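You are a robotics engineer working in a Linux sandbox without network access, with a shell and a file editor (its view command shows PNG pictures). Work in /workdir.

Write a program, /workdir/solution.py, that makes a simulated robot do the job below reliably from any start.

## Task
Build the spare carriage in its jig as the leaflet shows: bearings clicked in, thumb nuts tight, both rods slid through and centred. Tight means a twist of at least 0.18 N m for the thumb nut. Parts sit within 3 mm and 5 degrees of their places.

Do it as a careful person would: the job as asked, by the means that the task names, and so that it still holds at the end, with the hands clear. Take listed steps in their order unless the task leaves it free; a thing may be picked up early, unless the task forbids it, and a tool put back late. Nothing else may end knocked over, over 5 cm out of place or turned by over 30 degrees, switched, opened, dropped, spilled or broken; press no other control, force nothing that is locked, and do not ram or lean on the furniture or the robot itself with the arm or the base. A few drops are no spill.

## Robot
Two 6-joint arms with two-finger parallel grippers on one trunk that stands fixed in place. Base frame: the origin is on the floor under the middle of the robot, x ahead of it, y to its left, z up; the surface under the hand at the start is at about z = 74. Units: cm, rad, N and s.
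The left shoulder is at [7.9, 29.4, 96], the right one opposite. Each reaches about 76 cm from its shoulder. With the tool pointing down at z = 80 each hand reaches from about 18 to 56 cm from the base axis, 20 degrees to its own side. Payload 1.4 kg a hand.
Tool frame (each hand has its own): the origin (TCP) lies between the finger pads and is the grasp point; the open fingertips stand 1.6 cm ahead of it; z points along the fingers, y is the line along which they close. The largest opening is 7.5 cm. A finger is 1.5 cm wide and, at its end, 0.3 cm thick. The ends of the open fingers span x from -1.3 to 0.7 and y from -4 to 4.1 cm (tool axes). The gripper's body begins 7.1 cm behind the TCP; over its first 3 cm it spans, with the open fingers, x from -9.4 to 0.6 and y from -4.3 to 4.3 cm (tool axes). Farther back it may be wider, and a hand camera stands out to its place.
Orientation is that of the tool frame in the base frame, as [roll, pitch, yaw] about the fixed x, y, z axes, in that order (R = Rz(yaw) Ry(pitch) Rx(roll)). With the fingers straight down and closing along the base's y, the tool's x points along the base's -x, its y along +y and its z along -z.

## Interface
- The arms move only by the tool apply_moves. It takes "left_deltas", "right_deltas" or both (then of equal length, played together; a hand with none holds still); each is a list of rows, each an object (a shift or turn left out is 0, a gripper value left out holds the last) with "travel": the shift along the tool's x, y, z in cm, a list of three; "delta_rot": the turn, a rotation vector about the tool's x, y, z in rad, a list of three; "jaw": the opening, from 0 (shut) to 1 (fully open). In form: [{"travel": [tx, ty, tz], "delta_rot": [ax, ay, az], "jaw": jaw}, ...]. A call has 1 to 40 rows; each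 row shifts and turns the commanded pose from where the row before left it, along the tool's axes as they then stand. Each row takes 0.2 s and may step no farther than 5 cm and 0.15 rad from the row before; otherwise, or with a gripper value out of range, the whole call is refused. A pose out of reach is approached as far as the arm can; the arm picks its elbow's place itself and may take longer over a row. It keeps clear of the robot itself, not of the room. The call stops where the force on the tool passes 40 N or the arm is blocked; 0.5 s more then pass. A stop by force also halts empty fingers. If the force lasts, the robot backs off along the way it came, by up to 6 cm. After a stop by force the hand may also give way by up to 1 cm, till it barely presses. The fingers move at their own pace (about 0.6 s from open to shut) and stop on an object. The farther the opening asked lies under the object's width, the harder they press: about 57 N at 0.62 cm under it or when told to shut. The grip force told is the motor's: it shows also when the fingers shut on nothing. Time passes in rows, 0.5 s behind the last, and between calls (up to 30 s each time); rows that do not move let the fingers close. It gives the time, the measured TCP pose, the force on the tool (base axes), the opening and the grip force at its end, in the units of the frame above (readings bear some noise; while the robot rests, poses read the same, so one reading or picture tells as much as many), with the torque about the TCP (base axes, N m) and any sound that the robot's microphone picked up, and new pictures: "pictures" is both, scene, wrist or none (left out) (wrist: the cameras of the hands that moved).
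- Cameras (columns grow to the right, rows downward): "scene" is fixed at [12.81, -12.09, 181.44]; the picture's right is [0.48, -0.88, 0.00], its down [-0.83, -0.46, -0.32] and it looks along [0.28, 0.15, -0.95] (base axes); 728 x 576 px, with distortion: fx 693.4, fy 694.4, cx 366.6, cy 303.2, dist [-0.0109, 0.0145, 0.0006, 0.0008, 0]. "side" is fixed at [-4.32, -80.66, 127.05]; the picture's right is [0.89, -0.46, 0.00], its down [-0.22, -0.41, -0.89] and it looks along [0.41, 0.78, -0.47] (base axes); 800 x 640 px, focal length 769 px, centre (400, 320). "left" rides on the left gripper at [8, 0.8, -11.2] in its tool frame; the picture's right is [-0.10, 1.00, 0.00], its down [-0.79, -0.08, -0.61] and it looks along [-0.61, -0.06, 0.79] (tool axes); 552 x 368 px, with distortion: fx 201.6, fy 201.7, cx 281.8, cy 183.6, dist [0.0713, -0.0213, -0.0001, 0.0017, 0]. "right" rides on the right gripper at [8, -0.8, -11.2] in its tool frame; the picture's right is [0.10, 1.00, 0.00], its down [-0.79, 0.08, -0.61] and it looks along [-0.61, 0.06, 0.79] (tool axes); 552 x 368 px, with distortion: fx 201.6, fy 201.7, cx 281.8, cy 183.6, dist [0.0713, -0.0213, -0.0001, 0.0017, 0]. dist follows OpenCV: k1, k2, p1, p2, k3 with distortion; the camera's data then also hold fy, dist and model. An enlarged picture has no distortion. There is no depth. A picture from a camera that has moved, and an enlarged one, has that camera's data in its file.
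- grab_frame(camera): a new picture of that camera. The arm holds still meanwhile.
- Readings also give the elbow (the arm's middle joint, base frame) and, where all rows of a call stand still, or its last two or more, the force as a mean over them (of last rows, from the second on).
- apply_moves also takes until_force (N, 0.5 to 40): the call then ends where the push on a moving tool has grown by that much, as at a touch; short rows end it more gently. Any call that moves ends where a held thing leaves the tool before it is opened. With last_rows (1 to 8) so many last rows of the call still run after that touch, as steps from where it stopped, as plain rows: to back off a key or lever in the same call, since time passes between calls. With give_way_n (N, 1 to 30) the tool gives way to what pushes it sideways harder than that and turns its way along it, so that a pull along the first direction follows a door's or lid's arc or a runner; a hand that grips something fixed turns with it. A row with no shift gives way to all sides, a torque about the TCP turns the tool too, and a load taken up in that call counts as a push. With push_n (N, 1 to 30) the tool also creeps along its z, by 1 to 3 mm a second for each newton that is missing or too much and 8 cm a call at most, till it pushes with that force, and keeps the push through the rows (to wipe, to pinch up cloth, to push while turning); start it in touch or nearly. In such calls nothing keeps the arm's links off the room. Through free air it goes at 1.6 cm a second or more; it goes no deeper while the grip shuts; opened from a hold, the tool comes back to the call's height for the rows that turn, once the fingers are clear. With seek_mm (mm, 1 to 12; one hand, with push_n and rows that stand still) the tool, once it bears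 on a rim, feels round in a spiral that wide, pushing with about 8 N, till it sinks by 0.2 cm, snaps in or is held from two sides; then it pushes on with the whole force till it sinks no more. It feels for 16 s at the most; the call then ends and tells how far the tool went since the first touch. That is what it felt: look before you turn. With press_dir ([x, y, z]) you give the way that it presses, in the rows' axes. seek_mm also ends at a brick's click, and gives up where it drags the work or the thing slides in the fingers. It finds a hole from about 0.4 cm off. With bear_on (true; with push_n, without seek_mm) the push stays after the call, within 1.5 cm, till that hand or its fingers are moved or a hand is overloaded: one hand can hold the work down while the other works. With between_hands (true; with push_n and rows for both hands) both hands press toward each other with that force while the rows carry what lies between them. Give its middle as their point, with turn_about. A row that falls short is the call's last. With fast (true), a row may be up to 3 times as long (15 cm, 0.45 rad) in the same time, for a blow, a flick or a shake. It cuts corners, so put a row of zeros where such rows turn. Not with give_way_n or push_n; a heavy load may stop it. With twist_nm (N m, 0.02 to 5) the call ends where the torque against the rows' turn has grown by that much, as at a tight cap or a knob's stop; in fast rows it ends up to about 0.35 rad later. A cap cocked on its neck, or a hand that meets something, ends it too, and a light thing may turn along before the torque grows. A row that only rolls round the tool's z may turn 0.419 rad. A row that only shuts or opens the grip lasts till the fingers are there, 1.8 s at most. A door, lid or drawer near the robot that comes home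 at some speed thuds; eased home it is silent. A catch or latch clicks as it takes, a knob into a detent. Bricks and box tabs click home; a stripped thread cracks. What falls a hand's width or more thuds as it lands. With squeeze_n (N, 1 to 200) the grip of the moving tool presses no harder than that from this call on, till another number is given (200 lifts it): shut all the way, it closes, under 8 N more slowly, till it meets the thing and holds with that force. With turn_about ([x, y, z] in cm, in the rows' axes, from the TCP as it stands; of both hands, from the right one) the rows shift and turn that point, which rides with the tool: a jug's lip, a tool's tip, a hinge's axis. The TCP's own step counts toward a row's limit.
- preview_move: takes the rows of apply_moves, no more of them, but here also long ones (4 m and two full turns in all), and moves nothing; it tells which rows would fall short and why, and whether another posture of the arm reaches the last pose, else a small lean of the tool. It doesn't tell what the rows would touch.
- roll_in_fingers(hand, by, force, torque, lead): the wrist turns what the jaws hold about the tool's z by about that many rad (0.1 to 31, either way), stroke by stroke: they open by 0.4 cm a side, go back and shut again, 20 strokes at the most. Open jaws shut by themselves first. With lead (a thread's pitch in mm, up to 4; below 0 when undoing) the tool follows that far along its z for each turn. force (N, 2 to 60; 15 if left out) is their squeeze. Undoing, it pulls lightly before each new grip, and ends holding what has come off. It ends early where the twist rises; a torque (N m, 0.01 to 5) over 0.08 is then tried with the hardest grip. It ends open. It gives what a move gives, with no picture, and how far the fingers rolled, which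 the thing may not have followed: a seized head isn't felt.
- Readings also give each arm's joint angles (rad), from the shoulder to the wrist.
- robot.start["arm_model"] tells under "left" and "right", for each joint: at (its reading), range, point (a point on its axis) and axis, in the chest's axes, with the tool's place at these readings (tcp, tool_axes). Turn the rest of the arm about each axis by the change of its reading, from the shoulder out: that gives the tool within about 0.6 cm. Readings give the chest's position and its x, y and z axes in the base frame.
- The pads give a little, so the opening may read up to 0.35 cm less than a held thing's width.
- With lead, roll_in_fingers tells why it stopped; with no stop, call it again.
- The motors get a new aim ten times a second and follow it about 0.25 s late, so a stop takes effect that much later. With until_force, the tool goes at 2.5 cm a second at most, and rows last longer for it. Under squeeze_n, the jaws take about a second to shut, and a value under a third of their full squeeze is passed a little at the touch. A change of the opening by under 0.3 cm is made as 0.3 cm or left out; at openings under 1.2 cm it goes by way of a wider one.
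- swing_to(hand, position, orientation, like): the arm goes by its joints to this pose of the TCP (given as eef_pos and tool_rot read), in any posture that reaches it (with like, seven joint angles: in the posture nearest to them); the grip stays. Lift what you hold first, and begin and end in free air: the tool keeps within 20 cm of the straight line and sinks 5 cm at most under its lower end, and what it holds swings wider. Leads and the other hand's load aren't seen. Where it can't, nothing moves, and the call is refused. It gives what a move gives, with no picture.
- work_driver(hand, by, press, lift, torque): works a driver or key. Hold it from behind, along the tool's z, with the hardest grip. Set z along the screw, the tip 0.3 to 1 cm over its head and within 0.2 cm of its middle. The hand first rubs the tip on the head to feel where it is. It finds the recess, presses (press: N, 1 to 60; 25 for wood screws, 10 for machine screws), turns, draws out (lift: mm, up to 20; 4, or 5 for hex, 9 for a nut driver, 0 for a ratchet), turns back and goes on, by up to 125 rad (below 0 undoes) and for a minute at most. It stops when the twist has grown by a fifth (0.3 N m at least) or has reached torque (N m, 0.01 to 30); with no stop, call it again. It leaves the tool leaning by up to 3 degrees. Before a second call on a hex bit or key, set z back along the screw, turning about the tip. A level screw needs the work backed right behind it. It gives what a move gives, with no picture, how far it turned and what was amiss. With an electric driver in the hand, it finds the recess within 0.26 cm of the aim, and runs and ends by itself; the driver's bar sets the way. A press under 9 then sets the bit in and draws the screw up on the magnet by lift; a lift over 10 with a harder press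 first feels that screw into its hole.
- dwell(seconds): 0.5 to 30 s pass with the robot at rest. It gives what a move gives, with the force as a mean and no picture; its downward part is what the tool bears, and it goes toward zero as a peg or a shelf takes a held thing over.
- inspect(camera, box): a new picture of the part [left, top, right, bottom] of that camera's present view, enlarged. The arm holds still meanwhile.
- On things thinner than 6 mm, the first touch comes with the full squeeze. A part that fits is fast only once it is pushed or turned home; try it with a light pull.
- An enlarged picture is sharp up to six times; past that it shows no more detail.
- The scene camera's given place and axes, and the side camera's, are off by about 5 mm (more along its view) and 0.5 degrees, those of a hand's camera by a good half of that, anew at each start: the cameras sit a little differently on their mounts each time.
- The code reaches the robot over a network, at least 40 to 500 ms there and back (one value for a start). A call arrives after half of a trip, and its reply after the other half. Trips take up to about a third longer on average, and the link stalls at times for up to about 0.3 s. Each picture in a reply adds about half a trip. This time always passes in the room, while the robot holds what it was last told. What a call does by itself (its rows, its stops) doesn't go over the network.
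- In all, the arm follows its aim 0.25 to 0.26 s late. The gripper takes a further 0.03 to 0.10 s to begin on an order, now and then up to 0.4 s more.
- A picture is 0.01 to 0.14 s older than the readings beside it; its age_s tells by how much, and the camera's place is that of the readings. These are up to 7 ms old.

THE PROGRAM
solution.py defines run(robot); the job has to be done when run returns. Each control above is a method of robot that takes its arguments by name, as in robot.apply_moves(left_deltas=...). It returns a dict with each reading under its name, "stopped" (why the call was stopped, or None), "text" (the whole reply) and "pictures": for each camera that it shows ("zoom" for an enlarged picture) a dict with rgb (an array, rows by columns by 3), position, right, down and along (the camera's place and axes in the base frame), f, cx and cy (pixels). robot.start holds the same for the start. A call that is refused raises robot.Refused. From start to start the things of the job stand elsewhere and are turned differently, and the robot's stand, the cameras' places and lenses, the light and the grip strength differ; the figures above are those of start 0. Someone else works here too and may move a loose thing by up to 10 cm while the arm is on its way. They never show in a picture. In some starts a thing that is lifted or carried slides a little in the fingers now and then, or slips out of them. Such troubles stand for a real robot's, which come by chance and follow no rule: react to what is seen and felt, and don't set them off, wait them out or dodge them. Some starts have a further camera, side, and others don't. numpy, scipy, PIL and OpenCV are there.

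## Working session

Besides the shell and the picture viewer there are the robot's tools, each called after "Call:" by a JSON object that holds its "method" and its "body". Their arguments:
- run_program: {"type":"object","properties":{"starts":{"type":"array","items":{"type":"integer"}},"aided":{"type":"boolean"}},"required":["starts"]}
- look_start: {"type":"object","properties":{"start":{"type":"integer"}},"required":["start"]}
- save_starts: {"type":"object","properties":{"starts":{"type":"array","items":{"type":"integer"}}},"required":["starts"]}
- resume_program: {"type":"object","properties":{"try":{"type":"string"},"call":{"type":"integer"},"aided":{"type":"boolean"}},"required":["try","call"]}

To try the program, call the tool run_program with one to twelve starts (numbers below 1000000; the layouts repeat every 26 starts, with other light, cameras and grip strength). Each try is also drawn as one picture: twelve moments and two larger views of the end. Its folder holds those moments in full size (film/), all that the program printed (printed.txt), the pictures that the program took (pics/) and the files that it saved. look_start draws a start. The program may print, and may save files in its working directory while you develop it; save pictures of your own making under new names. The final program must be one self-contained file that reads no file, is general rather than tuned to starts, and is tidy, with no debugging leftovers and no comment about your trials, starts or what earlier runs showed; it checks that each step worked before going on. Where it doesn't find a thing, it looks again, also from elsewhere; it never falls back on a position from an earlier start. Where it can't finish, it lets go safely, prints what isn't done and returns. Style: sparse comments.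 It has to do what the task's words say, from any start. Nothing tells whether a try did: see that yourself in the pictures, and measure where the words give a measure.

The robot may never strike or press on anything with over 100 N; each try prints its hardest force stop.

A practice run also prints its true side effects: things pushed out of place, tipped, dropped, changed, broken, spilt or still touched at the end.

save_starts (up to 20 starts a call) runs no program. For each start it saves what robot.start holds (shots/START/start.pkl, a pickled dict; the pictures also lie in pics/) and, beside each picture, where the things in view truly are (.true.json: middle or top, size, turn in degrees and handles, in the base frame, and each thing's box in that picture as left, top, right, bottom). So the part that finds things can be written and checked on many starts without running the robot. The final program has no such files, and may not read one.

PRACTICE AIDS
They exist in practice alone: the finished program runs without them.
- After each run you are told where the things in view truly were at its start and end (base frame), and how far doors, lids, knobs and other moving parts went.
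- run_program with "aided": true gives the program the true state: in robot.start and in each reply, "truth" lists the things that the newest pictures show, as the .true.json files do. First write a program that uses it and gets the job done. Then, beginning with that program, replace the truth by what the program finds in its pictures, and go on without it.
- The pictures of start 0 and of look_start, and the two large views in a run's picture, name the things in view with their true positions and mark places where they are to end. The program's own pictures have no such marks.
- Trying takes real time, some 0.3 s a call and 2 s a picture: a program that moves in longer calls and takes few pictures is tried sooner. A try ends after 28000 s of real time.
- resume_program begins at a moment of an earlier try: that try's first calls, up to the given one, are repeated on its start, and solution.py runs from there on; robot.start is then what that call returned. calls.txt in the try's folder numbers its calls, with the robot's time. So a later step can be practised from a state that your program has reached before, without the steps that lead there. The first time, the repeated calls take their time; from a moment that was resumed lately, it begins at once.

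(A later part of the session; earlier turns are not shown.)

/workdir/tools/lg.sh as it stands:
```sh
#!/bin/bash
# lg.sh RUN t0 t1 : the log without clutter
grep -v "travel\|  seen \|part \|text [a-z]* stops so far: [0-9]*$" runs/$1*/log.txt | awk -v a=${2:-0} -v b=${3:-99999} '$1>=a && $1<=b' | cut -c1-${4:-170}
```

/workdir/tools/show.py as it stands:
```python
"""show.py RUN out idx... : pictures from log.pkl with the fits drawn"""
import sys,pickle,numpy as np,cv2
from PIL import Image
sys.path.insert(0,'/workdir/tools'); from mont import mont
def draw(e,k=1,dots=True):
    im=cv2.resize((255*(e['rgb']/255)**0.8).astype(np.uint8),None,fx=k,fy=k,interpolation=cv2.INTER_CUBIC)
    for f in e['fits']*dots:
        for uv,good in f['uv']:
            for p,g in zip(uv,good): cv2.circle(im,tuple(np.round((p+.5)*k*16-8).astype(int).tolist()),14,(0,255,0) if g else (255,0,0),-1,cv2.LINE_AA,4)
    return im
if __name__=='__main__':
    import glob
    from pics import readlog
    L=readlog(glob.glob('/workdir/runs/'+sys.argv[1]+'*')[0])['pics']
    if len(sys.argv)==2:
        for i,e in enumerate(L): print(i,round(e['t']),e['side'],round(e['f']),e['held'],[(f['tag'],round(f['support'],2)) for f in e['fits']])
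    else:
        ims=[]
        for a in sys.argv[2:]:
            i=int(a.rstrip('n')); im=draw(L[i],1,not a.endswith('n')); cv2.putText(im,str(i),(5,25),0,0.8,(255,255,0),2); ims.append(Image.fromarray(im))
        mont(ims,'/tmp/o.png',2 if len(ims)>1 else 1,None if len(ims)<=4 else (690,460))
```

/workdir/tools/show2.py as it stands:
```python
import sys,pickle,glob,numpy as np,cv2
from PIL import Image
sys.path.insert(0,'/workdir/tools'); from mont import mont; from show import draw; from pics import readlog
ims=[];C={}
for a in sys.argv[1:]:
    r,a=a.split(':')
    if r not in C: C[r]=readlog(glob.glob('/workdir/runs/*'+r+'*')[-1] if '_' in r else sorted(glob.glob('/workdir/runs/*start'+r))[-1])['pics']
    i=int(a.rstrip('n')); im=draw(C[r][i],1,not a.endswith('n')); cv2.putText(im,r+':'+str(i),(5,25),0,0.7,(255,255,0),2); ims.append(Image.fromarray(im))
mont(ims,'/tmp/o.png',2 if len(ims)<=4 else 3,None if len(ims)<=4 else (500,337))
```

```bash
cd /workdir && cat src/h_fetch.py
```

```text
# ---------------------------------------------------------------- fetching things

# How far from its seat a part first meets its guide, and how hard it is held (N).
ENTRY = {BEARING: 0.6, IDLER: 1.6, SPACER: 3.6, COVER: 1.6, NUT: 1.1, ROD: 14.8}
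SQUEEZE = {BEARING: 200, IDLER: 25, SPACER: 25, COVER: 40, NUT: 40, ROD: 200}
ROD_SHORT = 6.2      # a rod is let go so far before its seat, and taken anew by its end


def stations(kind, seat):
    """The poses through which the hand has to take a part at its seat, each with the lift needed there."""
    if kind is ROD:
        return [(seat @ Pose(p=-back * UP), 2) for back in (ROD_SHORT, 11, ENTRY[ROD] + 1.5)]
    if kind is NUT:
        return [(seat.moved(0.6 * UP).turned(turn * UP), 2) for turn in (0, -0.9)]
    return [(seat.moved((0 if kind is BEARING else 0.3) * UP), ENTRY[kind] + 1.2)]


def leaning(kind, axis, rods):
    """For a thing set down with this axis: how far from rest it is, and how far from how it is needed."""
    upright, flat = math.acos(min(1, abs(axis[2]))), math.asin(min(1, abs(axis[2])))
    if kind is BEARING:
        skew = math.acos(min(1, abs(unit(axis * (1, 1, 0)) @ rods)))
        return flat / 32, skew + 2 * (skew > 40 * RAD)
    if kind is NUT and (axis[2] < 0 or upright > 45 * RAD):
        return flat / 15, 4.0
    return {ROD: flat / 4, COVER: upright / 10, SPACER: upright / 22}.get(kind, upright / 32), 0.0


class Fetcher(Bench):
    def placing(self, arm, room, kind, hold, width, place, margin, short=0.0):
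        """The best of the poses in which a thing held so can be brought to its place, or so far short of it."""
        choices, back, clear = [], hold.inv(), 0.04 if kind is BEARING else CLEAR
        for seat in seatings(kind, place):
            if (seat.R @ back.R)[2, 2] < -0.5:
                eases = []
                for station, lift in stations(kind, seat):
                    eases.append(room.ease(arm, (station @ back).moved(short * UP), (width + 0.65, width), clear, lift, margin))
                    if eases[-1] is None:
                        break
                else:
                    choices.append((min(eases), seat))
        return best(choices)

    def free_spots(self, room, kind, place):
        """Bare places on the table, handy for the arm that is nearest to the place."""
        base = min((arm.kin.base for arm in self.arms), key=lambda b: norm(b - place.p))
        points = grid(TABLE + 0.8, 1.5, (24, -46, 62, 46)).reshape(-1, 3)
        flat = spatial.cKDTree(room.points[room.points[:, 2] < TABLE + 8, :2])
        free = np.minimum(flat.query(points[:, :2])[0], inset(self.table, points) - 2) * (room.slabs.distance(points - 0.5 * UP) > 0)
        free -= {COVER: 4.5, ROD: 5.5}.get(kind, 0)
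        merit = 0.4 * np.minimum(free, 5) - 0.05 * np.abs(np.linalg.norm((points - base)[:, :2], axis=1) - 46)
        merit -= 0.02 * np.abs(points[:, 1] - 0.3 * base[1])
        spots = []
        for i in np.argsort(-merit):
            if free[i] > 2.6 and len(spots) < 12 and all(norm(points[i] - p) > 5 for _, p in spots):
                spots.append((merit[i], points[i]))
        return spots

    def staging(self, arm, room, kind, hold, width, spots, lenience=1.0):
        """The best way to set a thing down so that it comes to rest as it is needed."""
        attitudes = []
        for yaw, tilt in itertools.product(np.arange(24) * 15 * RAD, TILTS):
            R = tool_axes(yaw, tilt)
            lean, amiss = leaning(kind, R @ hold.R[:, 2], self.jig.R[:, 1])
            depth = -np.min(hold(kind.points) @ R[2] - R[2] @ hold.p)
            fingers = min(R[2] @ (vec(x, 0, 1.49) - hold.p) for x in (FRONT, -0.65))
            drop = max(0.03, 0.15 - fingers - depth)
            if lean < lenience * RAD and drop < 0.6 * lenience:
                attitudes.append((1.7 * lean / RAD + amiss + 2 * drop, R, depth + drop))
        found = None
        for cost, R, height in sorted(attitudes, key=lambda a: a[0]):
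            for merit, spot in spots:
                if found and 1.6 + merit - cost < found[0]:
                    break
                tool = Pose(R, vec(*spot[:2], TABLE + height) - R @ hold.p)
                ease = room.ease(arm, tool, (width + 1.0,))
                if ease is not None and (not found or ease + merit - cost > found[0]):
                    points = (tool @ hold)(kind.points)
                    if room.tree.query(points)[0].min() > 0.8 and inset(self.table, points).min() > 1:
                        found = ease + merit - cost, tool
        return found

    def choose(self, thing, place, arms, near=None):
        """The best grip: one that serves for the place as well, else one to set the thing down with."""
        room, options = self.room(thing), {}
        for grip in grips(thing):
            for arm in arms:
                ease = room.ease(arm, grip.tool, (grip.span + 0.7, grip.width), lift=3)
                if ease is not None:
                    merit = ease - grip.cost - (0.8 * near.gap(grip.tool)[1] if near else 0)
                    merit -= sum(shift < 2 and turn < 0.45 for shift, turn in map(grip.tool.gap, self.bad_grips))
                    options[arm, grip.key] = best([(merit, arm, grip), options.get((arm, grip.key), (None,))])
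        options = sorted(options.values(), key=lambda o: -o[0])
        spots = self.free_spots(room, thing.kind, place)
        for margin in (1.0, 0.6, None, 0.3) if thing.kind in SMALL else (1.0, 0.6, 0.3, None):
            found = None
            for merit, arm, grip in options:
                if found and merit + (1.3 if margin else 2.8) < found[0]:
                    break
                then = (self.placing(arm, room, thing.kind, grip.hold, grip.width, place, margin) if margin else
                        self.staging(arm, room, thing.kind, grip.hold, grip.width, spots))
                if then and (not found or merit + then[0] > found[0]):
                    found = merit + then[0], arm, grip
            if found:
                note('plan', thing.kind.name, thing.pose.p, thing.pose.R[:, 2], found[1].side, 'margin', margin, 'merit', float(found[0]), 'z', found[2].tool.R[:, 2], 'y', found[2].tool.R[:, 1])  #DBG
                return found
        return None

    def opening(self, arm, thing, grip):
        room = self.room(thing)
        return next((grip.span + more for more in (1.8, 1.4, 1.0) if room.clearance(arm, grip.tool, grip.span + more) > 0.25),
                    grip.span + 0.7)

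    def pick(self, thing, place):
        """Takes the thing up; gives the arm that holds it, or None."""
        plan = self.choose(thing, place, self.arms)
        if not plan:
            thing = self.find_again(self.approach(thing.pose.p), thing)
            plan = thing and self.choose(thing, place, self.arms)
        if not plan:
            if thing and thing.kind in SMALL:
                self.rake(thing)
            return None
        _, arm, grip = plan
        for _ in range(3):
            self.travel(arm, grip.tool.moved(5.5 * UP), grip.span + 1.8)
            thing = self.find_again(arm, thing)
            plan = thing and not self.fast(thing, place) and self.choose(thing, place, [arm], grip.tool)
            if not plan:
                return None
            before, (_, arm, grip) = grip, plan
            shift, turn = before.tool.gap(grip.tool)
            if shift < 2.5 and turn < 0.4:
                break
        else:
            self.travel(arm, grip.tool.moved(4 * UP))
        if self.take(arm, thing, grip):
            return arm
        self.bad_grips.append(grip.tool)
        return None

    def approach(self, point):
        """Brings the nearer hand to where it sees a place closely; gives that arm."""
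        arm = min(self.arms, key=lambda a: norm(a.kin.base - point))
        out = unit((point - arm.kin.base) * (1, 1, 0))
        tilt = 30 * RAD * ramp(norm(point - arm.kin.base), 45, 70)
        self.travel(arm, Pose(tool_axes(math.atan2(out[1], out[0]), tilt), point + 8 * UP - 2 * out), OPENING)
        return arm

    def take(self, arm, thing, grip):
        arm.jaw = self.opening(arm, thing, grip)
        arm.move(grip.tool.moved(3.0 * UP), 1.5)
        arm.move(grip.tool.moved(2.2 * UP))
        before = thing.pose
        if not self.measure(arm, thing):
            self.rise(arm, 4)
            return False
        tool = grip.tool.moved(thing.pose.p - before.p)
        long = 1 if thing.kind is COVER else 2
        if abs(before.R[2, long]) < 0.9:
            tool = tool.turned(swing(before.R[:, long], thing.pose.R[:, long])[2] * UP, thing.pose.p)
        arm.move(tool.moved(1.6 * UP))
        arm.settle(tool.moved(1.5 * UP), TIP, 0.12, 3)
        arm.move(tool, 0.5, free=False)
        arm.settle(tool, TIP, 0.15, 2)
        note('at grip', arm.miss(tool, grip.hold.p))  #DBG
        if arm.miss(tool, TIP)[2] < -0.15:
            arm.press(0 * UP, 2)
        arm.shut(SQUEEZE[thing.kind])
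        note('shut', float(arm.width), 'of', float(grip.width))  #DBG
        if not -min(0.6, grip.width / 2) < arm.width - grip.width < 0.15 or thing.kind is BEARING and self.heard("snap"):
            arm.open(grip.span + 1.0)
            self.rise(arm, 5)
            return False
        pitch = rotvec(arm.pose().R.T @ tool.R) * (0, 1, 0)
        arm.held, arm.gripped = thing, arm.width
        arm.hold = Pose(rot(pitch) @ grip.hold.R, arm.pose().inv()(thing.pose.p) * (1, 0, 1))
        self.rise(arm, 4.5, 1.0)
        self.measure_held(arm)
        return True

    def find_again(self, arm, thing):
        """Looks for the thing at its place and then around it; it may have been moved."""
        kind, centre = thing.kind, thing.pose.p
        if kind not in SMALL:
            self.look_around(arm, centre, 7)
            found = thing if self.measure(arm, thing) else None
        else:
            nearest = lambda radius: min((t for t in self.look_around(arm, centre, radius) if t.kind is kind),
                                         key=lambda t: norm(t.pose.p - centre), default=None)
            found = nearest(5)
            if not found or norm(found.pose.p - centre) > 2.5:
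                found = thing if self.measure(arm, thing, 0.45 if covered(centre, self.loose(CARRIAGE), 0) else 0.62) else nearest(13)
        self.things = [t for t in self.things if t not in (thing, found)] + [found] * bool(found)
        self.prune(found)
        return found

    def raking(self, thing):
        """The best stroke that draws a part to a handier place with the side of the shut fingers."""
        room, choices, centre = self.room(thing), [], thing.pose.p
        points = thing.pose(thing.kind.points)
        top = points[:, 2].max()
        for arm, skew in itertools.product(self.arms, (0, 8, -8, 18, -18, 30, -30, 45, -45)):
            out = rot(skew * RAD * UP) @ unit((centre - arm.kin.base) * (1, 1, 0))
            heading, edge = math.atan2(out[1], out[0]), np.max((points - centre) @ out)
            for length in (3, 4.5, 6):
                track = centre - np.linspace(1, length, 8)[:, None] * out
                free = min(room.tree.query(track)[0].min(), room.slabs.distance(track * (1, 1, 0) + (TABLE + 0.4) * UP).min())
                if free < edge + 0.7:
                    break
                handy = min(free - edge, 2.5) / 2.5 - 0.25 * max(0, norm((track[-1] - arm.kin.base)[:2]) - 67.5)
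                for roll, tilt, beyond in itertools.product((90, -90), range(45, 70, 4), (1.0, 0.6, 0.2, -0.3, -0.8, -1.2)):
                    R = tool_axes(heading, tilt * RAD, roll * RAD)
                    sunk = max(0, beyond) * math.tan((80 - tilt) * RAD)
                    tool = Pose(R, vec(*(centre + (edge + beyond) * out)[:2], top + 0.22 - sunk) - 1.49 * R[:, 2])
                    eases = [room.ease(arm, tool.moved(-back * out), (0.0,), 0.05, 2.5) for back in (0, length)]
                    if None not in eases:
                        choices.append((min(eases) + handy + 1.5 * min(beyond, 0.7) + sunk, arm, tool, -length * out))
        return best(choices)

    def rake(self, thing):
        for _ in range(2):
            plan = self.raking(thing)
            if not plan:
                return
            _, arm, tool, stroke = plan
            self.travel(arm, tool.moved(5 * UP + 0.3 * stroke), 0.0)
            before, thing = thing.pose.p, self.find_again(arm, thing)
            if not thing or norm(thing.pose.p - before) > 3:
                return
        arm.move(arm.reachable(tool.moved(2 * UP)))
        plan = self.measure(arm, thing) and self.raking(thing)
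        if plan and plan[1] is arm:
            _, arm, tool, stroke = plan
            note('rake', thing.kind.name, thing.pose.p, arm.side, tool.R[:, 2], tool.R[:, 0], tool.p + 1.49 * tool.R[:, 2] - thing.pose.p, stroke, 'spare', arm.solve(tool)[1])  #DBG
            if arm.pose().gap(tool)[1] > 0.3:
                self.rise(arm, 4)
                self.travel(arm, tool.moved(4 * UP))
            arm.move(tool.moved(1.5 * UP))
            arm.settle(tool.moved(1.2 * UP), TIP, 0.12, 3)
            arm.move(tool, 0.4, free=False)
            note('  at', arm.miss(tool, TIP)); arm.look_at(footprint(thing.pose.p, 3))  #DBG
            arm.glide(arm.line(tool, tool.moved(stroke), 0.3), -2.0 * UP, push=True)
            note('  end', arm.miss(tool.moved(stroke), TIP)); arm.look_at(footprint(thing.pose.p + stroke, 5))  #DBG
            arm.press(0 * UP, 2)
            thing.pose = thing.pose.moved(stroke)
        self.rise(arm, 5)

    def let_go(self, arm, more=0.7):
        thing = arm.held
        thing.pose = arm.pose() @ arm.hold
        arm.open(arm.width + more + 0.2)
        return thing

    def lay_down(self, thing):
        """Takes it that a thing has come to rest below where it was."""
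        axis, centre = thing.pose.R[:, 2], thing.pose.p
        if thing.kind is COVER:
            R, height = rot(swing(axis, UP)) @ thing.pose.R, 0.25
        else:
            axis = UP if abs(axis[2]) > 0.7 and thing.kind is not ROD else unit(axis * (1, 1, 0))
            R, height = about(axis), thing.kind.extent(axis)
        if any(covered(centre, [rest], 0) for rest in self.loose({ROD: ROD_REST, COVER: COVER_REST}.get(thing.kind))):
            thing.pose = Pose(R, vec(*centre[:2], TABLE + RESTS[thing.kind]))
        else:
            thing.pose = Pose(R, vec(*centre[:2], floor_at([t for t in self.things if t is not thing], centre) + height))

    def set_down(self, arm, place):
        kind, room = arm.held.kind, self.room(arm.held)
        spots = self.free_spots(room, kind, place)
        found = self.staging(arm, room, kind, arm.hold, arm.width, spots) or self.staging(arm, room, kind, arm.hold, arm.width, spots, 6)
        if not found:
            raise Stuck("there is no place to set the " + kind.name + " down")
        tool = found[1]
        note('stage', tool.p, (tool @ arm.hold).R[:, 2])  #DBG
        self.travel(arm, tool.moved(4 * UP))
        arm.move(tool.moved(0.8 * UP))
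        for depth in (0, 0.25, 0.5):
            arm.move(tool.moved(-depth * UP), 0.4, free=False)
            if arm.miss(tool.moved(-depth * UP), arm.hold.p)[2] < -0.15:
                break
        self.lay_down(self.let_go(arm, 1.0))
        self.rise(arm, 5)

    def search(self, kind):
        for views in (VIEWS, MORE_VIEWS):
            pics = self.scan(self.left, views) + self.scan(self.right, views)
            if views is VIEWS:
                first = pics
            if kind not in SMALL:
                self.failures = []
                self.list_large(first + pics * (views is not VIEWS), kind)
            self.list_parts(first + pics * (views is not VIEWS))
            if any(self.failed(t) < 3 for t in self.likeliest(kind)):
                return
        self.failures = []

    def lodged(self, kind, place):
        """A thing that sits on this place's guide already, or None."""
        return next((t for t in self.loose(kind) if all(arm.held is not t for arm in self.arms)
                     and norm((t.pose.p - place.p)[:2]) < 0.7 and abs(t.pose.R[:, 2] @ place.R[:, 2]) > 0.95), None)

    def fast(self, thing, place):
        """Whether a thing must not be lifted, since the plate would come up with it."""
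        return thing is self.lodged(thing.kind, place) and (thing.kind is NUT or thing.kind is BEARING and self.heard("snap"))

    def fetch(self, kind, place):
        """Ends with a part of this kind in a hand that can bring it to the place, or with one lodged there."""
        searches = 0
        for _ in range(16):
            arm, lodged = next((a for a in self.arms if a.held), None), self.lodged(kind, place)
            things = [lodged] if lodged else [t for t in self.likeliest(kind) if self.failed(t) < 3]
            if arm:
                found = not lodged and self.placing(arm, self.room(arm.held), kind, arm.hold, arm.width + 0.1, place,
                                                    0.25, 0.2 * (kind is BEARING))
                if found:
                    return arm, found[1]
                self.set_down(arm, place)
            elif lodged and (self.failed(lodged) or self.fast(lodged, place)):
                self.failures = []
                return None, None
            elif things:
                thing = min(things, key=lambda t: norm(t.pose.p - place.p) + 20 * self.failed(t))
                self.failures.append(thing.pose.p)
                if self.pick(thing, place):
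                    self.failures.pop()
            elif searches < 3:
                searches += 1
                self.search(kind)
        raise Stuck("no " + kind.name + " could be " + ("fetched" if things else "found"))

    def recover(self):
        """After a move was stopped: sees what the hand still holds, and gets clear."""
        arm = self.busy
        arm.read(arm.robot.dwell(seconds=1.0))
        arm.resume()
        thing, arm.held = arm.held, arm.held if arm.holds() else None
        if thing and not arm.held and arm.width > 0.4:
            arm.held, arm.gripped = thing, arm.width
            self.rise(arm, 3, 1.0)
            self.set_down(arm, self.jig)
        elif thing and not arm.held:
            thing.pose = arm.pose() @ arm.hold
            self.lay_down(thing)
        elif not thing and arm.jaw == 0 and arm.width > 0.4:
            arm.open(arm.width + 1.2)
        elif thing and thing.kind is ROD:
            arm.move(arm.reachable(arm.pose().moved(-2.5 * (arm.pose() @ arm.hold).R[:, 2])), 0.5, free=False)
        self.rise(arm, 4, 1.0)
        if arm.held:
            self.measure_held(arm)
```

```bash
cd /workdir && bash tools/lg.sh 027_start7281 1000 1345 210 | grep -v "sight\|register\|  feel" | head -90; python3 tools/show.py 027_start7281 | awk '$2>1230 && $2<1345' | head -50
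```

```text
  1000 c630 regrip [0.03 0.15 0.02] 2.41
  1005 c631 turn -2.09 False did [-0.01 -0.   -2.08] at [-0.06 -0.06 -0.07] [-0.03, 0.08, 0.12] 2.41
  1012 c635 seen at nut [0.97 0.32 0.44] 104 [-0.05 -0.25  0.59  1.2  -0.51  0.55]
  1014 c636 regrip [0.08 0.03 0.09] 2.44
  1019 c637 turn -2.10 False did [-0.01  0.   -2.09] at [-0.11 -0.1  -0.12] [0.24, -0.04, 0.08] 2.41
  1027 c642 seen at nut [1.   0.24 1.  ] 102 [-0.08 -0.21  0.54  1.36 -0.52  0.52]
  1029 c643 regrip [ 0.07 -0.   -0.12] 2.41
  1034 c644 turn -2.10 False did [-0.01  0.   -2.1 ] at [-0.13 -0.1  -0.11] [0.12, 0.01, 0.09] 2.41
  1041 c648 seen at nut [0.97 0.3  0.42] 103 [-0.05 -0.24  0.52  1.38 -0.45  1.28]
  1043 c649 regrip [ 0.03 -0.04 -0.04] 2.41
  1048 c650 turn -2.10 False did [-0.01  0.01 -2.1 ] at [-0.09 -0.09 -0.12] [0.26, -0.09, 0.1] 2.41
  1054 c654 seen at nut [0.99 0.29 0.51] 103 [-0.03 -0.24  0.5   1.06 -0.4   0.91]
  1061 c659 regrip [ 0.03 -0.01  0.2 ] 2.41
  1065 c660 turn -2.10 False did [-0.01  0.   -2.09] at [-0.12 -0.03 -0.11] [0.1, 0.05, 0.1] 2.41
  1072 c664 seen at nut [0.97 0.25 0.97] 105 [-0.08 -0.21  0.45  1.32 -0.38  0.78]
  1076 c666 regrip [0.08 0.02 0.1 ] 2.41
  1080 c667 turn -2.10 False did [-0.01  0.   -2.1 ] at [-0.13 -0.07 -0.09] [0.27, -0.06, 0.09] 2.41
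  1087 c671 seen at nut [0.98 0.3  0.98] 102 [-0.05 -0.25  0.37  1.35 -0.39  0.69]
  1089 c672 regrip [0.14 0.09 0.21] 2.41
  1094 c673 turn -2.10 False did [-0.01 -0.   -2.1 ] at [-0.12 -0.16  0.08] [0.14, 0.05, 0.12] 2.41
  1101 c677 seen at nut [0.98 0.34 0.48] 103 [-0.04 -0.24  0.41  1.28 -0.47  0.93]
  1103 c678 regrip [ 0.03  0.05 -0.1 ] 2.41
  1107 c679 turn -2.10 False did [-0.01 -0.   -2.1 ] at [-0.08 -0.07 -0.14] [0.14, 0.01, 0.1] 2.41
  1115 c684 seen at nut [0.98 0.2  0.97] 103 [-0.07 -0.21  0.32  1.07 -0.53  0.8 ]
  1117 c685 regrip [ 0.09  0.07 -0.01] 2.41
  1122 c686 turn -2.10 False did [-0.01 -0.   -2.09] at [-0.14 -0.09 -0.07] [0.1, 0.04, 0.11] 2.41
  1129 c690 seen at nut [0.92 0.31 0.42] 104 [-0.08 -0.22  0.34  1.11 -0.55  0.86]
  1131 c691 regrip [ 0.06  0.03 -0.05] 2.41
  1135 c692 turn -2.10 False did [-0.01  0.   -2.09] at [-0.12 -0.06 -0.12] [0.04, 0.03, 0.13] 2.41
  1142 c696 seen at nut [0.99 0.28 0.98] 99 [-0.07 -0.26  0.29  1.17 -0.48  0.67]
  1144 c697 regrip [ 0.05  0.04 -0.01] 2.41
  1149 c698 turn -2.10 False did [-0.01  0.   -2.09] at [-0.09 -0.09 -0.11] [0.1, 0.03, 0.14] 2.41
  1156 c702 seen at nut [0.98 0.25 0.98] 102 [-0.11 -0.23  0.25  1.06 -0.58  0.37]
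  1159 c704 regrip [ 0.09 -0.04  0.06] 2.41
  1164 c705 turn -2.09 False did [-0.01  0.   -2.09] at [-0.12 -0.12  0.04] [0.19, -0.1, 0.1] 2.41
  1172 c710 seen at nut [0.99 0.28 0.97] 105 [-0.06 -0.23  0.2   1.13 -0.51  0.45]
  1174 c711 regrip [ 0.08  0.05 -0.05] 2.41
  1179 c712 turn -2.10 False did [-0.01  0.   -2.09] at [-0.13 -0.09 -0.1 ] [0.04, 0.07, 0.1] 2.41
  1186 c716 seen at nut [0.99 0.29 1.  ] 108 [-0.06 -0.23  0.14  1.14 -0.6   0.59]
  1188 c717 regrip [ 0.08 -0.01 -0.  ] 2.41
  1193 c718 turn -2.10 False did [-0.01  0.   -2.1 ] at [-0.12 -0.09 -0.1 ] [0.09, 0.07, 0.14] 2.41
  1200 c722 seen at nut [1.   0.28 0.41] 104 [-0.03 -0.2   0.16  1.25 -0.58  0.66]
  1201 c723 regrip [0.03 0.05 0.07] 2.41
  1207 c728 tighten [0.13 0.12 0.13 0.15 0.08]
  1211 c729 turn -1.91 False did [-0.01  0.   -1.9 ] at [-0.15 -0.13  0.01] [0.12, 0.03, 0.08] 2.41
  1220 c734 seen at nut [0.99 0.24 1.  ] 106 [-0.08 -0.21  0.13  1.22 -0.54  0.67]
  1221 c735 regrip [ 0.07  0.   -0.06] 2.41
  1226 c736 turn -2.10 True did [-0.02  0.   -2.08] at [-0.12 -0.1  -0.14] [0.2, -0.02, 0.35] 2.49
  1233 c740 seen at nut [0.98 0.26 0.43] 105 [ 0.01 -0.18  0.11  1.15 -0.65  0.39]
  1235 c741 regrip [ 0.07 -0.07 -0.01] 2.49
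  1245 c750 tighten [0.28 0.3  0.23 0.2  0.18 0.3  0.44 0.51 0.53]
  1250 c753 CHECKPOINT nut call 753
  1283 c776 plan nut [57.01 -4.73 74.65] [0. 0. 1.] right margin 1.00 merit 2.66 z [ 0.56  0.1  -0.82] y [-0.17  0.98  0.  ]
  1291 c778 glimpse 0.53 436 [-0.09  0.19  0.11]
  1291 c778 plan nut [57.35 -5.65 74.65] [-0. -0. -1.] right margin None merit -1.14 z [ 0.78 -0.14 -0.62] y [0.17 0.98 0.  ]
  1294 c780 glimpse 0.80 295 [-0.22  0.15  0.04]
  1294 c780 plan nut [57.01 -5.79 74.65] [-0.  0. -1.] right margin None merit -1.16 z [ 0.68 -0.39 -0.62] y [0.5  0.87 0.  ]
  1298 c783 measure nut 0.85 105 [0.1  0.17 0.08] [ 0.01 -0.   -1.  ]
  1302 c786 at grip [-0.06 -0.08 -0.11]
  1305 c787 shut 0.00 of 2.60
  1308 c789 plan nut [57.11 -5.62 74.65] [ 0.  0. -1.] left margin None merit -0.83 z [ 0.39 -0.68 -0.62] y [0.87 0.5  0.  ]
  1323 c793 glimpse 0.77 267 [ 0.11 -0.55 -0.22]
  1323 c793 plan nut [58.29 -5.58 74.65] [ 0. -0. -1.] left margin None merit -1.19 z [ 0.38 -0.66 -0.64] y [0.87 0.5  0.  ]
  1327 c796 measure nut 0.80 104 [-0.14  0.18  0.24] [ 0. -0. -1.]
  1336 c803 at grip [-0.01  0.03 -0.46]
  1339 c805 shut 0.00 of 2.60
  1342 c807 plan nut [58.16 -5.4  74.65] [ 0. -0. -1.] right margin None merit -1.39 z [ 0.73  0.   -0.68] y [0. 1. 0.]
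198 1233 right 670 None [('seated', 0.98)]
199 1260 left 420 None []
200 1260 left 425 None []
201 1264 left 420 None []
202 1264 left 425 None []
203 1268 left 420 None []
204 1268 left 425 None []
205 1276 right 420 None []
206 1276 right 425 None []
207 1280 right 420 None []
208 1280 right 425 None []
209 1283 right 420 None []
210 1283 right 425 None []
211 1291 right 618 None [('glimpse', 0.53), ('seen', 0.88)]
212 1294 right 724 None [('glimpse', 0.8), ('seen', 0.75)]
213 1298 right 674 None [('measure', 0.85)]
214 1323 left 640 None [('glimpse', 0.77), ('seen', 0.81)]
215 1327 left 674 None [('measure', 0.8)]
```

```bash
cd /workdir && grep -n "nut\|fixtures" runs/027_start7281/log.txt | grep -v "seen at" | cut -c1-330 | head -30; python3 tools/show2.py 7281:211n 7281:212n 7281:213n 7281:215n 7281:213 7281:215
```

```text
31:    76 c49 fixtures [('jig', 0.0, array([ 56.95, -15.89])), ('parts board', 0.81, array([59.  , 10.75])), ('cover rest', 0.74, array([45.75,  2.  ])), ('rod rest', 0.73, array([ 52. , -43.5])), ('leaflet', 0.89, array([ 74.  , -21.75]))]
40:    76 c49 part nut [66.07 16.42 75.45] [ 0. -0.  1.] 1.74
41:    76 c49 part nut [70.7  13.57 75.43] [-0.67  0.45  0.59] 1.78
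80:   149 c92   seen nut [43.28 -7.59 76.55] [-0.05  0.16  0.99] [ 0.57  0.54 57.    1.22]
155:   311 c195 part nut [66.32 16.37 75.56] [ 0.05 -0.07  1.  ] 1.86
156:   311 c195 part nut [70.88 13.51 75.43] [-0.7   0.39  0.6 ] 1.89
356:   696 c451 CHECKPOINT nut call 451
357:   696 c451 plan nut [70.88 13.51 75.43] [-0.7   0.39  0.6 ] left margin None merit 3.81 z [ 0.69 -0.38 -0.62] y [0.49 0.87 0.  ]
361:   712 c456   seen nut [71.53 13.16 74.65] [-0.  0.  1.] [  0.89   0.99 113.     2.07]
362:   712 c456   seen nut [66.31 16.12 75.45] [0. 0. 1.] [  0.57   0.81 108.     1.57]
363:   712 c456 plan nut [71.53 13.16 74.65] [-0.  0.  1.] left margin 1.00 merit 1.50 z [ 0.68 -0.39 -0.62] y [0.5  0.87 0.  ]
364:   716 c459 measure nut 0.65 105 [-0.13  0.09 -0.13] [-0.02  0.01  1.  ]
367:   723 c464 held nut 0.92 61 6 [-0.44  0.    0.79 -0.32  1.16  0.44] w 2.41
371:   727 c467 held nut 0.84 62 1 [-0.08 -0.02  0.13 -0.03 -0.11  0.08] w 2.41
372:   729 c469 held nut 0.82 60 1 [-0.05  0.    0.08 -0.19 -0.04  0.4 ] w 2.41
383:   754 c485 held nut 0.86 66 1 [ 0.02  0.01 -0.03 -0.08 -0.16  0.02] w 2.41
386:   758 c489 held nut 0.82 62 1 [-0.02 -0.01  0.03  0.07  0.02 -0.11] w 2.41
402:   800 c511 NOT DONE nut
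403:   800 c511 plan nut [66.31 16.12 75.45] [0. 0. 1.] left margin 1.00 merit 2.22 z [ 0.78 -0.14 -0.62] y [0.17 0.98 0.  ]
407:   816 c515   seen nut [66.21 16.16 75.45] [ 0. -0.  1.] [  0.72   0.99 119.     1.9 ]
408:   816 c515 plan nut [66.21 16.16 75.45] [ 0. -0.  1.] left margin 1.00 merit 2.22 z [ 0.78 -0.14 -0.62] y [0.17 0.98 0.  ]
409:   819 c518 measure nut 0.90 103 [-0.06 -0.03 -0.08] [-0.01 -0.    1.  ]
412:   830 c527 held nut 0.81 68 1 [-0.18  0.02  0.29  0.24 -1.92 -0.21] w 2.49
416:   834 c530 held nut 0.87 63 1 [-0.15 -0.03  0.33 -0.43  3.76  0.48] w 2.49
417:   836 c532 held nut 0.79 63 1 [-0.1   0.01  0.16 -0.16 -0.32  0.3 ] w 2.49
428:   857 c544 held nut 0.81 63 1 [-0.06 -0.    0.1   0.1  -0.67 -0.24] w 2.49
431:   860 c547 held nut 0.78 67 1 [-0.03 -0.02  0.05 -0.03  0.17  0.12] w 2.49
442:   884 c562 held nut 0.74 61 1 [-0.01 -0.01  0.02  0.04 -0.06  0.15] w 2.49
445:   885 c565 held nut 0.89 61 1 [ 0.04 -0.05 -0.06  0.78  0.11 -0.61] w 2.49
453:   913 c582 plan nut [45.05 -8.5  74.65] [0. 0. 1.] right margin 1.00 merit 2.66 z [ 0.43  0.25 -0.87] y [-0.5   0.87  0.  ]
```

View /tmp/o.png

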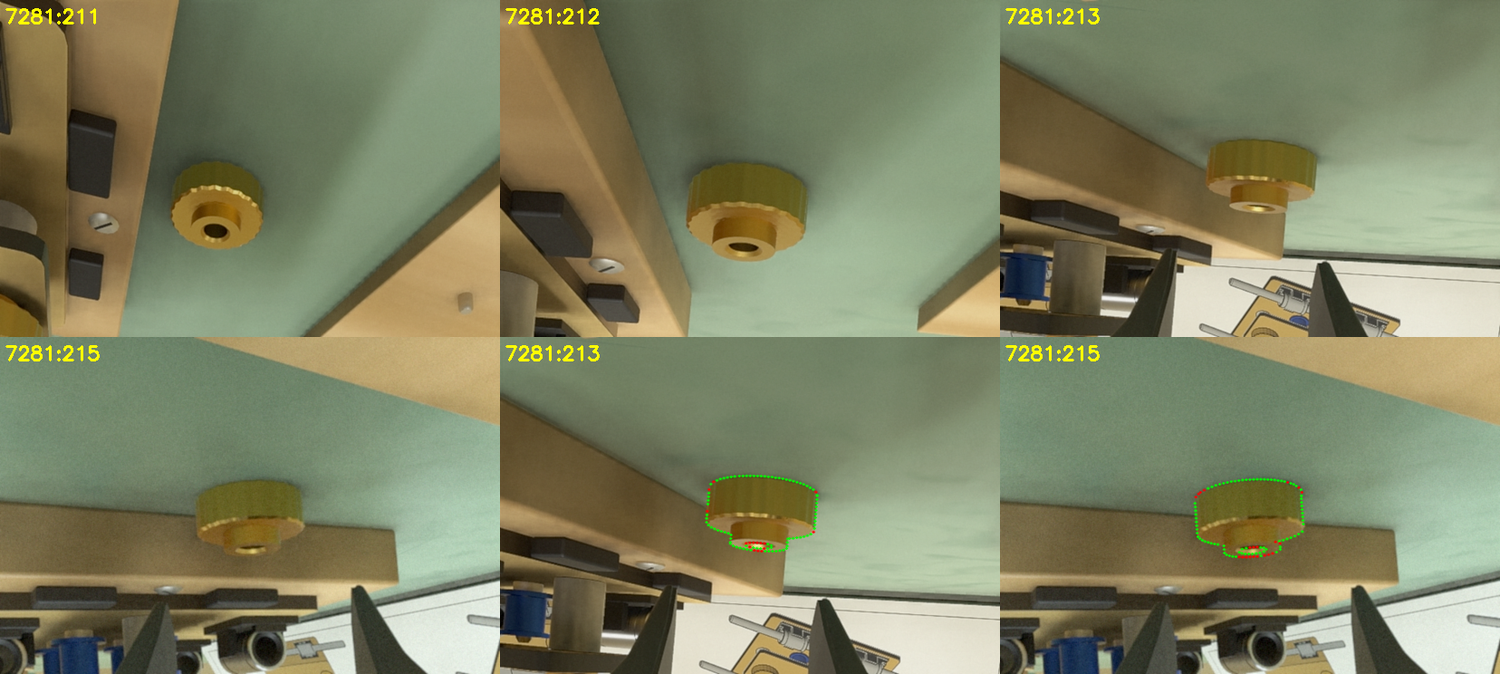

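View /workdir/runs/027_start7281/film.png

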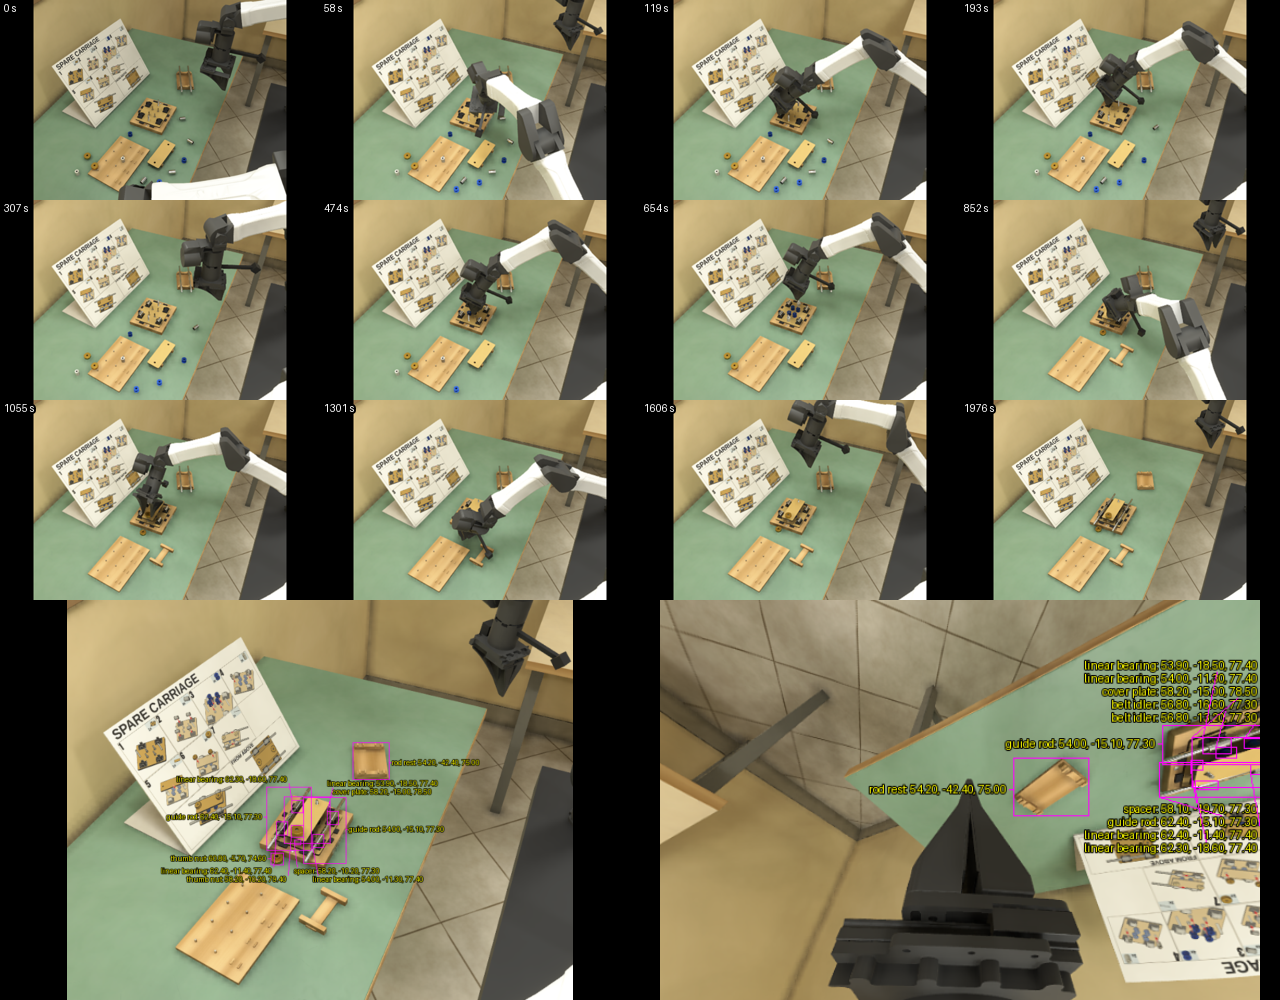

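```bash
cd /workdir && bash tools/lg.sh 027_start7281 712 990 190 | grep -v "sight" | head -120; python3 tools/show.py 027_start7281 | awk '$2>715 && $2<915' | head -50
```

```text
   712 c456 refit parts board [0.56 0.56 0.56 0.56 0.56 0.56] 78 own 0.56 78 [-0.08  0.01 -0.    0.    0.   -0.31]
   712 c456 plan nut [71.53 13.16 74.65] [-0.  0.  1.] left margin 1.00 merit 1.50 z [ 0.68 -0.39 -0.62] y [0.5  0.87 0.  ]
   716 c459 measure nut 0.65 105 [-0.13  0.09 -0.13] [-0.02  0.01  1.  ]
   719 c461 at grip [ 0.03  0.02 -0.03]
   721 c462 shut 2.41 of 2.60
   723 c464 held nut 0.92 61 6 [-0.44  0.    0.79 -0.32  1.16  0.44] w 2.41
   723 c464 CHECKPOINT held call 464
   727 c467 held nut 0.84 62 1 [-0.08 -0.02  0.13 -0.03 -0.11  0.08] w 2.41
   729 c469 held nut 0.82 60 1 [-0.05  0.    0.08 -0.19 -0.04  0.4 ] w 2.41
   729 c470 register [0.71] 1662 [ 0.03  0.05 -0.02  0.17 -0.3  -0.1 ]
   729 c470 line up [ 0.05  0.09 -1.45]
   735 c475 lined [-0.03  0.04 -0.06]
   738 c476   feel 0 0.12 0.29 -0.10 lead 0.15 [-4.3, 4.5, 3.3]
   740 c477   feel 0 0.23 -0.14 -0.13 lead 0.26 [9.6, -8.3, -1.0]
   742 c478   feel 0.10 0.20 0.28 -0.03 lead 0.26 [-9.9, 10.0, 4.9]
   744 c479   feel -0.10 0.25 -0.26 -0.07 lead 0.27 [10.3, -7.4, -0.7]
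   746 c480   feel 0.20 0.21 0.36 -0.08 lead 0.21 [-11.0, 8.3, 5.6]
   749 c481   feel -0.20 0.24 -0.15 -0.02 lead 0.32 [10.4, -8.1, -0.9]
   751 c482   feel None 0.68 0.50 -0.17 lead 0.14 [-6.5, 3.8, 3.9]
   754 c485 held nut 0.86 66 1 [ 0.02  0.01 -0.03 -0.08 -0.16  0.02] w 2.41
   754 c486 register [0.75] 1804 [-0.02 -0.06  0.01 -0.29 -0.14  0.89]
   754 c486 line up [-0.5   0.06  0.19]
   758 c489 held nut 0.82 62 1 [-0.02 -0.01  0.03  0.07  0.02 -0.11] w 2.41
   758 c490 register [0.77] 1860 [ 0.04  0.02  0.04 -0.03 -0.06  0.05]
   758 c490 line up [ 0.1  -0.07 -0.49]
   760 c491 lined [-0.02 -0.03  0.01]
   762 c492   feel 0 0.12 0.34 -0.04 lead 0.15 [-6.0, 7.2, 2.0]
   764 c493   feel 0 0.25 -0.30 -0.02 lead 0.13 [9.8, -8.6, -0.6]
   766 c494   feel 0.10 0.61 -0.16 -0.00 lead 0.49 [-11.2, 9.7, 4.8]
   769 c495 turn -0.90 False did [-0.   -0.01 -0.89] at [ 0.31  0.05 -0.17] [-0.13, -0.1, 0.12] 2.41
   774 c498 CHECKPOINT let go call 498
   774 c498 strokes right 40.00 80.31 -39.69
   791 c505 seen at nut [0.1  0.15 0.1 ] 103 [ 0.02 -0.02  0.33 -0.1   0.44  0.12]
   795 c507 regrip [0.08 0.05 0.38] 0.43
   800 c511 glimpse 0.89 969 [ 0.03 -0.02  0.05]
   800 c511 NOT DONE nut
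   800 c511 plan nut [66.31 16.12 75.45] [0. 0. 1.] left margin 1.00 merit 2.22 z [ 0.78 -0.14 -0.62] y [0.17 0.98 0.  ]
   816 c515 refit parts board [0.78 0.81] 356 own 0.82 357 [ 0.21  0.21 -0.13  0.4  -0.19  0.42]
   816 c515 plan nut [66.21 16.16 75.45] [ 0. -0.  1.] left margin 1.00 merit 2.22 z [ 0.78 -0.14 -0.62] y [0.17 0.98 0.  ]
   819 c518 measure nut 0.90 103 [-0.06 -0.03 -0.08] [-0.01 -0.    1.  ]
   826 c524 at grip [-0.1   0.03 -0.1 ]
   828 c525 shut 2.49 of 2.60
   830 c527 held nut 0.81 68 1 [-0.18  0.02  0.29  0.24 -1.92 -0.21] w 2.49
   830 c527 CHECKPOINT held call 527
   834 c530 held nut 0.87 63 1 [-0.15 -0.03  0.33 -0.43  3.76  0.48] w 2.49
   836 c532 held nut 0.79 63 1 [-0.1   0.01  0.16 -0.16 -0.32  0.3 ] w 2.49
   836 c533 register [0.71] 1735 [-0.01 -0.05 -0.01 -0.11 -0.18 -0.1 ]
   836 c533 line up [-0.   -0.21 -0.49]
   838 c534 lined [-0.02 -0.02 -0.07]
   841 c535   feel 0 0.06 0.34 0.02 lead 0.15 [-0.3, 0.3, 3.5]
   843 c536   feel 0 0.21 -0.15 -0.01 lead 0.25 [10.0, -8.5, -0.7]
   845 c537   feel 0.10 0.20 0.38 0.04 lead 0.17 [-11.1, 8.3, 4.7]
   848 c538   feel -0.10 0.22 -0.14 0.01 lead 0.28 [9.9, -8.1, -0.5]
   850 c539   feel 0.20 0.19 0.44 0.03 lead 0.15 [-11.0, 9.5, 4.3]
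   852 c540   feel -0.20 0.22 -0.08 0.02 lead 0.31 [10.2, -8.1, 0.1]
   854 c541   feel None 0.18 0.50 -0.01 lead 0.14 [-11.6, 9.1, 5.9]
   857 c544 held nut 0.81 63 1 [-0.06 -0.    0.1   0.1  -0.67 -0.24] w 2.49
   857 c545 register [0.7 0.7] 1705 [ 0.02 -0.02 -0.04  0.01 -0.05 -0.03]
   857 c545 line up [-0.43  0.26 -0.56]
   860 c547 held nut 0.78 67 1 [-0.03 -0.02  0.05 -0.03  0.17  0.12] w 2.49
   860 c548 register [0.76] 1804 [ 0.03  0.03  0.01  0.03  0.07 -0.05]
   860 c548 line up [-0.    0.07 -0.8 ]
   865 c552 lined [ 0.01 -0.01  0.01]
   867 c553   feel 0 0.08 0.45 -0.09 lead 0.15 [-8.2, 7.9, 2.3]
   869 c554   feel 0 0.23 -0.23 -0.14 lead 0.19 [10.0, -7.6, -0.9]
   871 c555   feel 0.10 0.19 0.28 -0.02 lead 0.19 [-7.9, 8.4, 4.6]
   874 c556   feel -0.10 0.24 -0.26 -0.08 lead 0.21 [10.3, -7.4, -0.2]
   876 c557   feel 0.20 0.21 0.29 -0.10 lead 0.20 [-10.6, 7.6, 5.7]
   878 c558   feel -0.20 0.25 -0.23 -0.03 lead 0.24 [10.0, -8.8, -0.1]
   880 c559   feel None 0.21 0.32 -0.08 lead 0.21 [-12.2, 8.5, 4.4]
   884 c562 held nut 0.74 61 1 [-0.01 -0.01  0.02  0.04 -0.06  0.15] w 2.49
   884 c563 register [0.74] 1777 [-0.01 -0.05  0.01 -0.09  0.1  -0.09]
   884 c563 line up [-0.46  0.23 -1.12]
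   885 c565 held nut 0.89 61 1 [ 0.04 -0.05 -0.06  0.78  0.11 -0.61] w 2.49
   885 c566 register [0.71] 1700 [-0.    0.08 -0.02  0.05 -0.06  0.06]
   885 c566 line up [ 0.03  0.07 -1.09]
   891 c570 lined [-0.04 -0.01  0.  ]
   893 c571   feel 0 0.06 0.41 0.10 lead 0.15 [-1.5, -0.7, 3.9]
   895 c572   feel 0 0.61 -0.48 0.16 lead 0.00 [8.8, -9.9, -1.2]
   900 c575 stage [43.76 -7.14 76.05] [ 0.07 -0.07  1.  ]
   913 c582 plan nut [45.05 -8.5  74.65] [0. 0. 1.] right margin 1.00 merit 2.66 z [ 0.43  0.25 -0.87] y [-0.5   0.87  0.  ]
   926 c586 plan nut [44.41 -7.76 74.65] [0. 0. 1.] right margin 1.00 merit 2.66 z [ 0.43  0.25 -0.87] y [-0.5   0.87  0.  ]
   931 c589 measure nut 0.97 104 [-0.05  0.06  0.2 ] [ 0.   -0.01  1.  ]
   934 c591 at grip [-0.05 -0.01 -0.03]
   936 c592 shut 2.41 of 2.60
   938 c594 held nut 0.97 80 1 [-0.01  0.    0.08 -0.53 -0.84  0.45] w 2.41
   938 c594 CHECKPOINT held call 594
   941 c597 held nut 0.99 86 2 [ 0.21 -0.    0.33  0.46  1.17  0.41] w 2.41
   943 c599 held nut 0.99 85 1 [ 0.01  0.   -0.02  0.35  0.01  0.29] w 2.41
   943 c600 register [0.85] 904 [-0.05 -0.03 -0.14 -0.05 -0.29 -0.13]
   943 c600 line up [-0.05 -0.05 -1.78]
   950 c605 lined [0.03 0.03 0.24]
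   952 c606   feel 0 -0.03 -0.03 -0.00 lead 0.15 [-0.7, -1.4, 6.1]
   953 c607   feel 0 0.35 -0.14 0.04 lead 0.48 [-13.3, -4.6, 3.2]
   956 c608 turn -0.90 False did [-0.01  0.   -0.89] at [-0.06 -0.04 -0.05] [0.09, -0.08, 0.11] 2.41
   961 c611 CHECKPOINT let go call 611
   961 c611 strokes right 40.00 80.31 -39.69
   970 c616 seen at nut [0.98 0.25 0.32] 103 [-0.11 -0.15  0.75  1.   -0.37  1.15]
   973 c618 regrip [0.08 0.05 0.01] 2.44
   978 c619 turn -2.09 False did [-0.01 -0.   -2.08] at [-0.16 -0.05 -0.14] [0.01, 0.07, 0.13] 2.44
   985 c623 seen at nut [0.97 0.31 0.97] 104 [-0.06 -0.23  0.65  1.23 -0.42  0.43]
   987 c624 regrip [0.03 0.06 0.01] 2.44
144 716 left 674 None [('measure', 0.65)]
145 723 left 674 nut [('held', 0.92)]
146 727 left 314 nut [('sight', 0.79)]
147 727 left 674 nut [('held', 0.84)]
148 729 left 670 nut [('held', 0.82), ('reg', 0.71)]
149 729 left 514 nut [('reg', 0.71)]
150 754 left 675 nut [('held', 0.86), ('reg', 0.75)]
151 754 left 497 nut [('reg', 0.75)]
152 758 left 675 nut [('held', 0.82), ('reg', 0.77)]
153 758 left 521 nut [('reg', 0.77)]
154 789 right 211 None [('sight', 0.96)]
155 791 right 674 None [('seated', 0.1)]
156 800 right 423 None [('glimpse', 0.89)]
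157 816 left 662 None [('refit', 0.81), ('seen', 0.99)]
158 819 left 674 None [('measure', 0.9)]
159 830 left 674 nut [('held', 0.81)]
160 834 left 314 nut [('sight', 0.79)]
161 834 left 674 nut [('held', 0.87)]
162 836 left 675 nut [('held', 0.79), ('reg', 0.71)]
163 836 left 510 nut [('reg', 0.71)]
164 857 left 675 nut [('held', 0.81), ('reg', 0.7)]
165 857 left 495 nut [('reg', 0.7)]
166 860 left 675 nut [('held', 0.78), ('reg', 0.76)]
167 860 left 514 nut [('reg', 0.76)]
168 884 left 671 nut [('held', 0.74), ('reg', 0.74)]
169 884 left 493 nut [('reg', 0.74)]
170 885 left 671 nut [('held', 0.89), ('reg', 0.71)]
171 885 left 512 nut [('reg', 0.71)]
```

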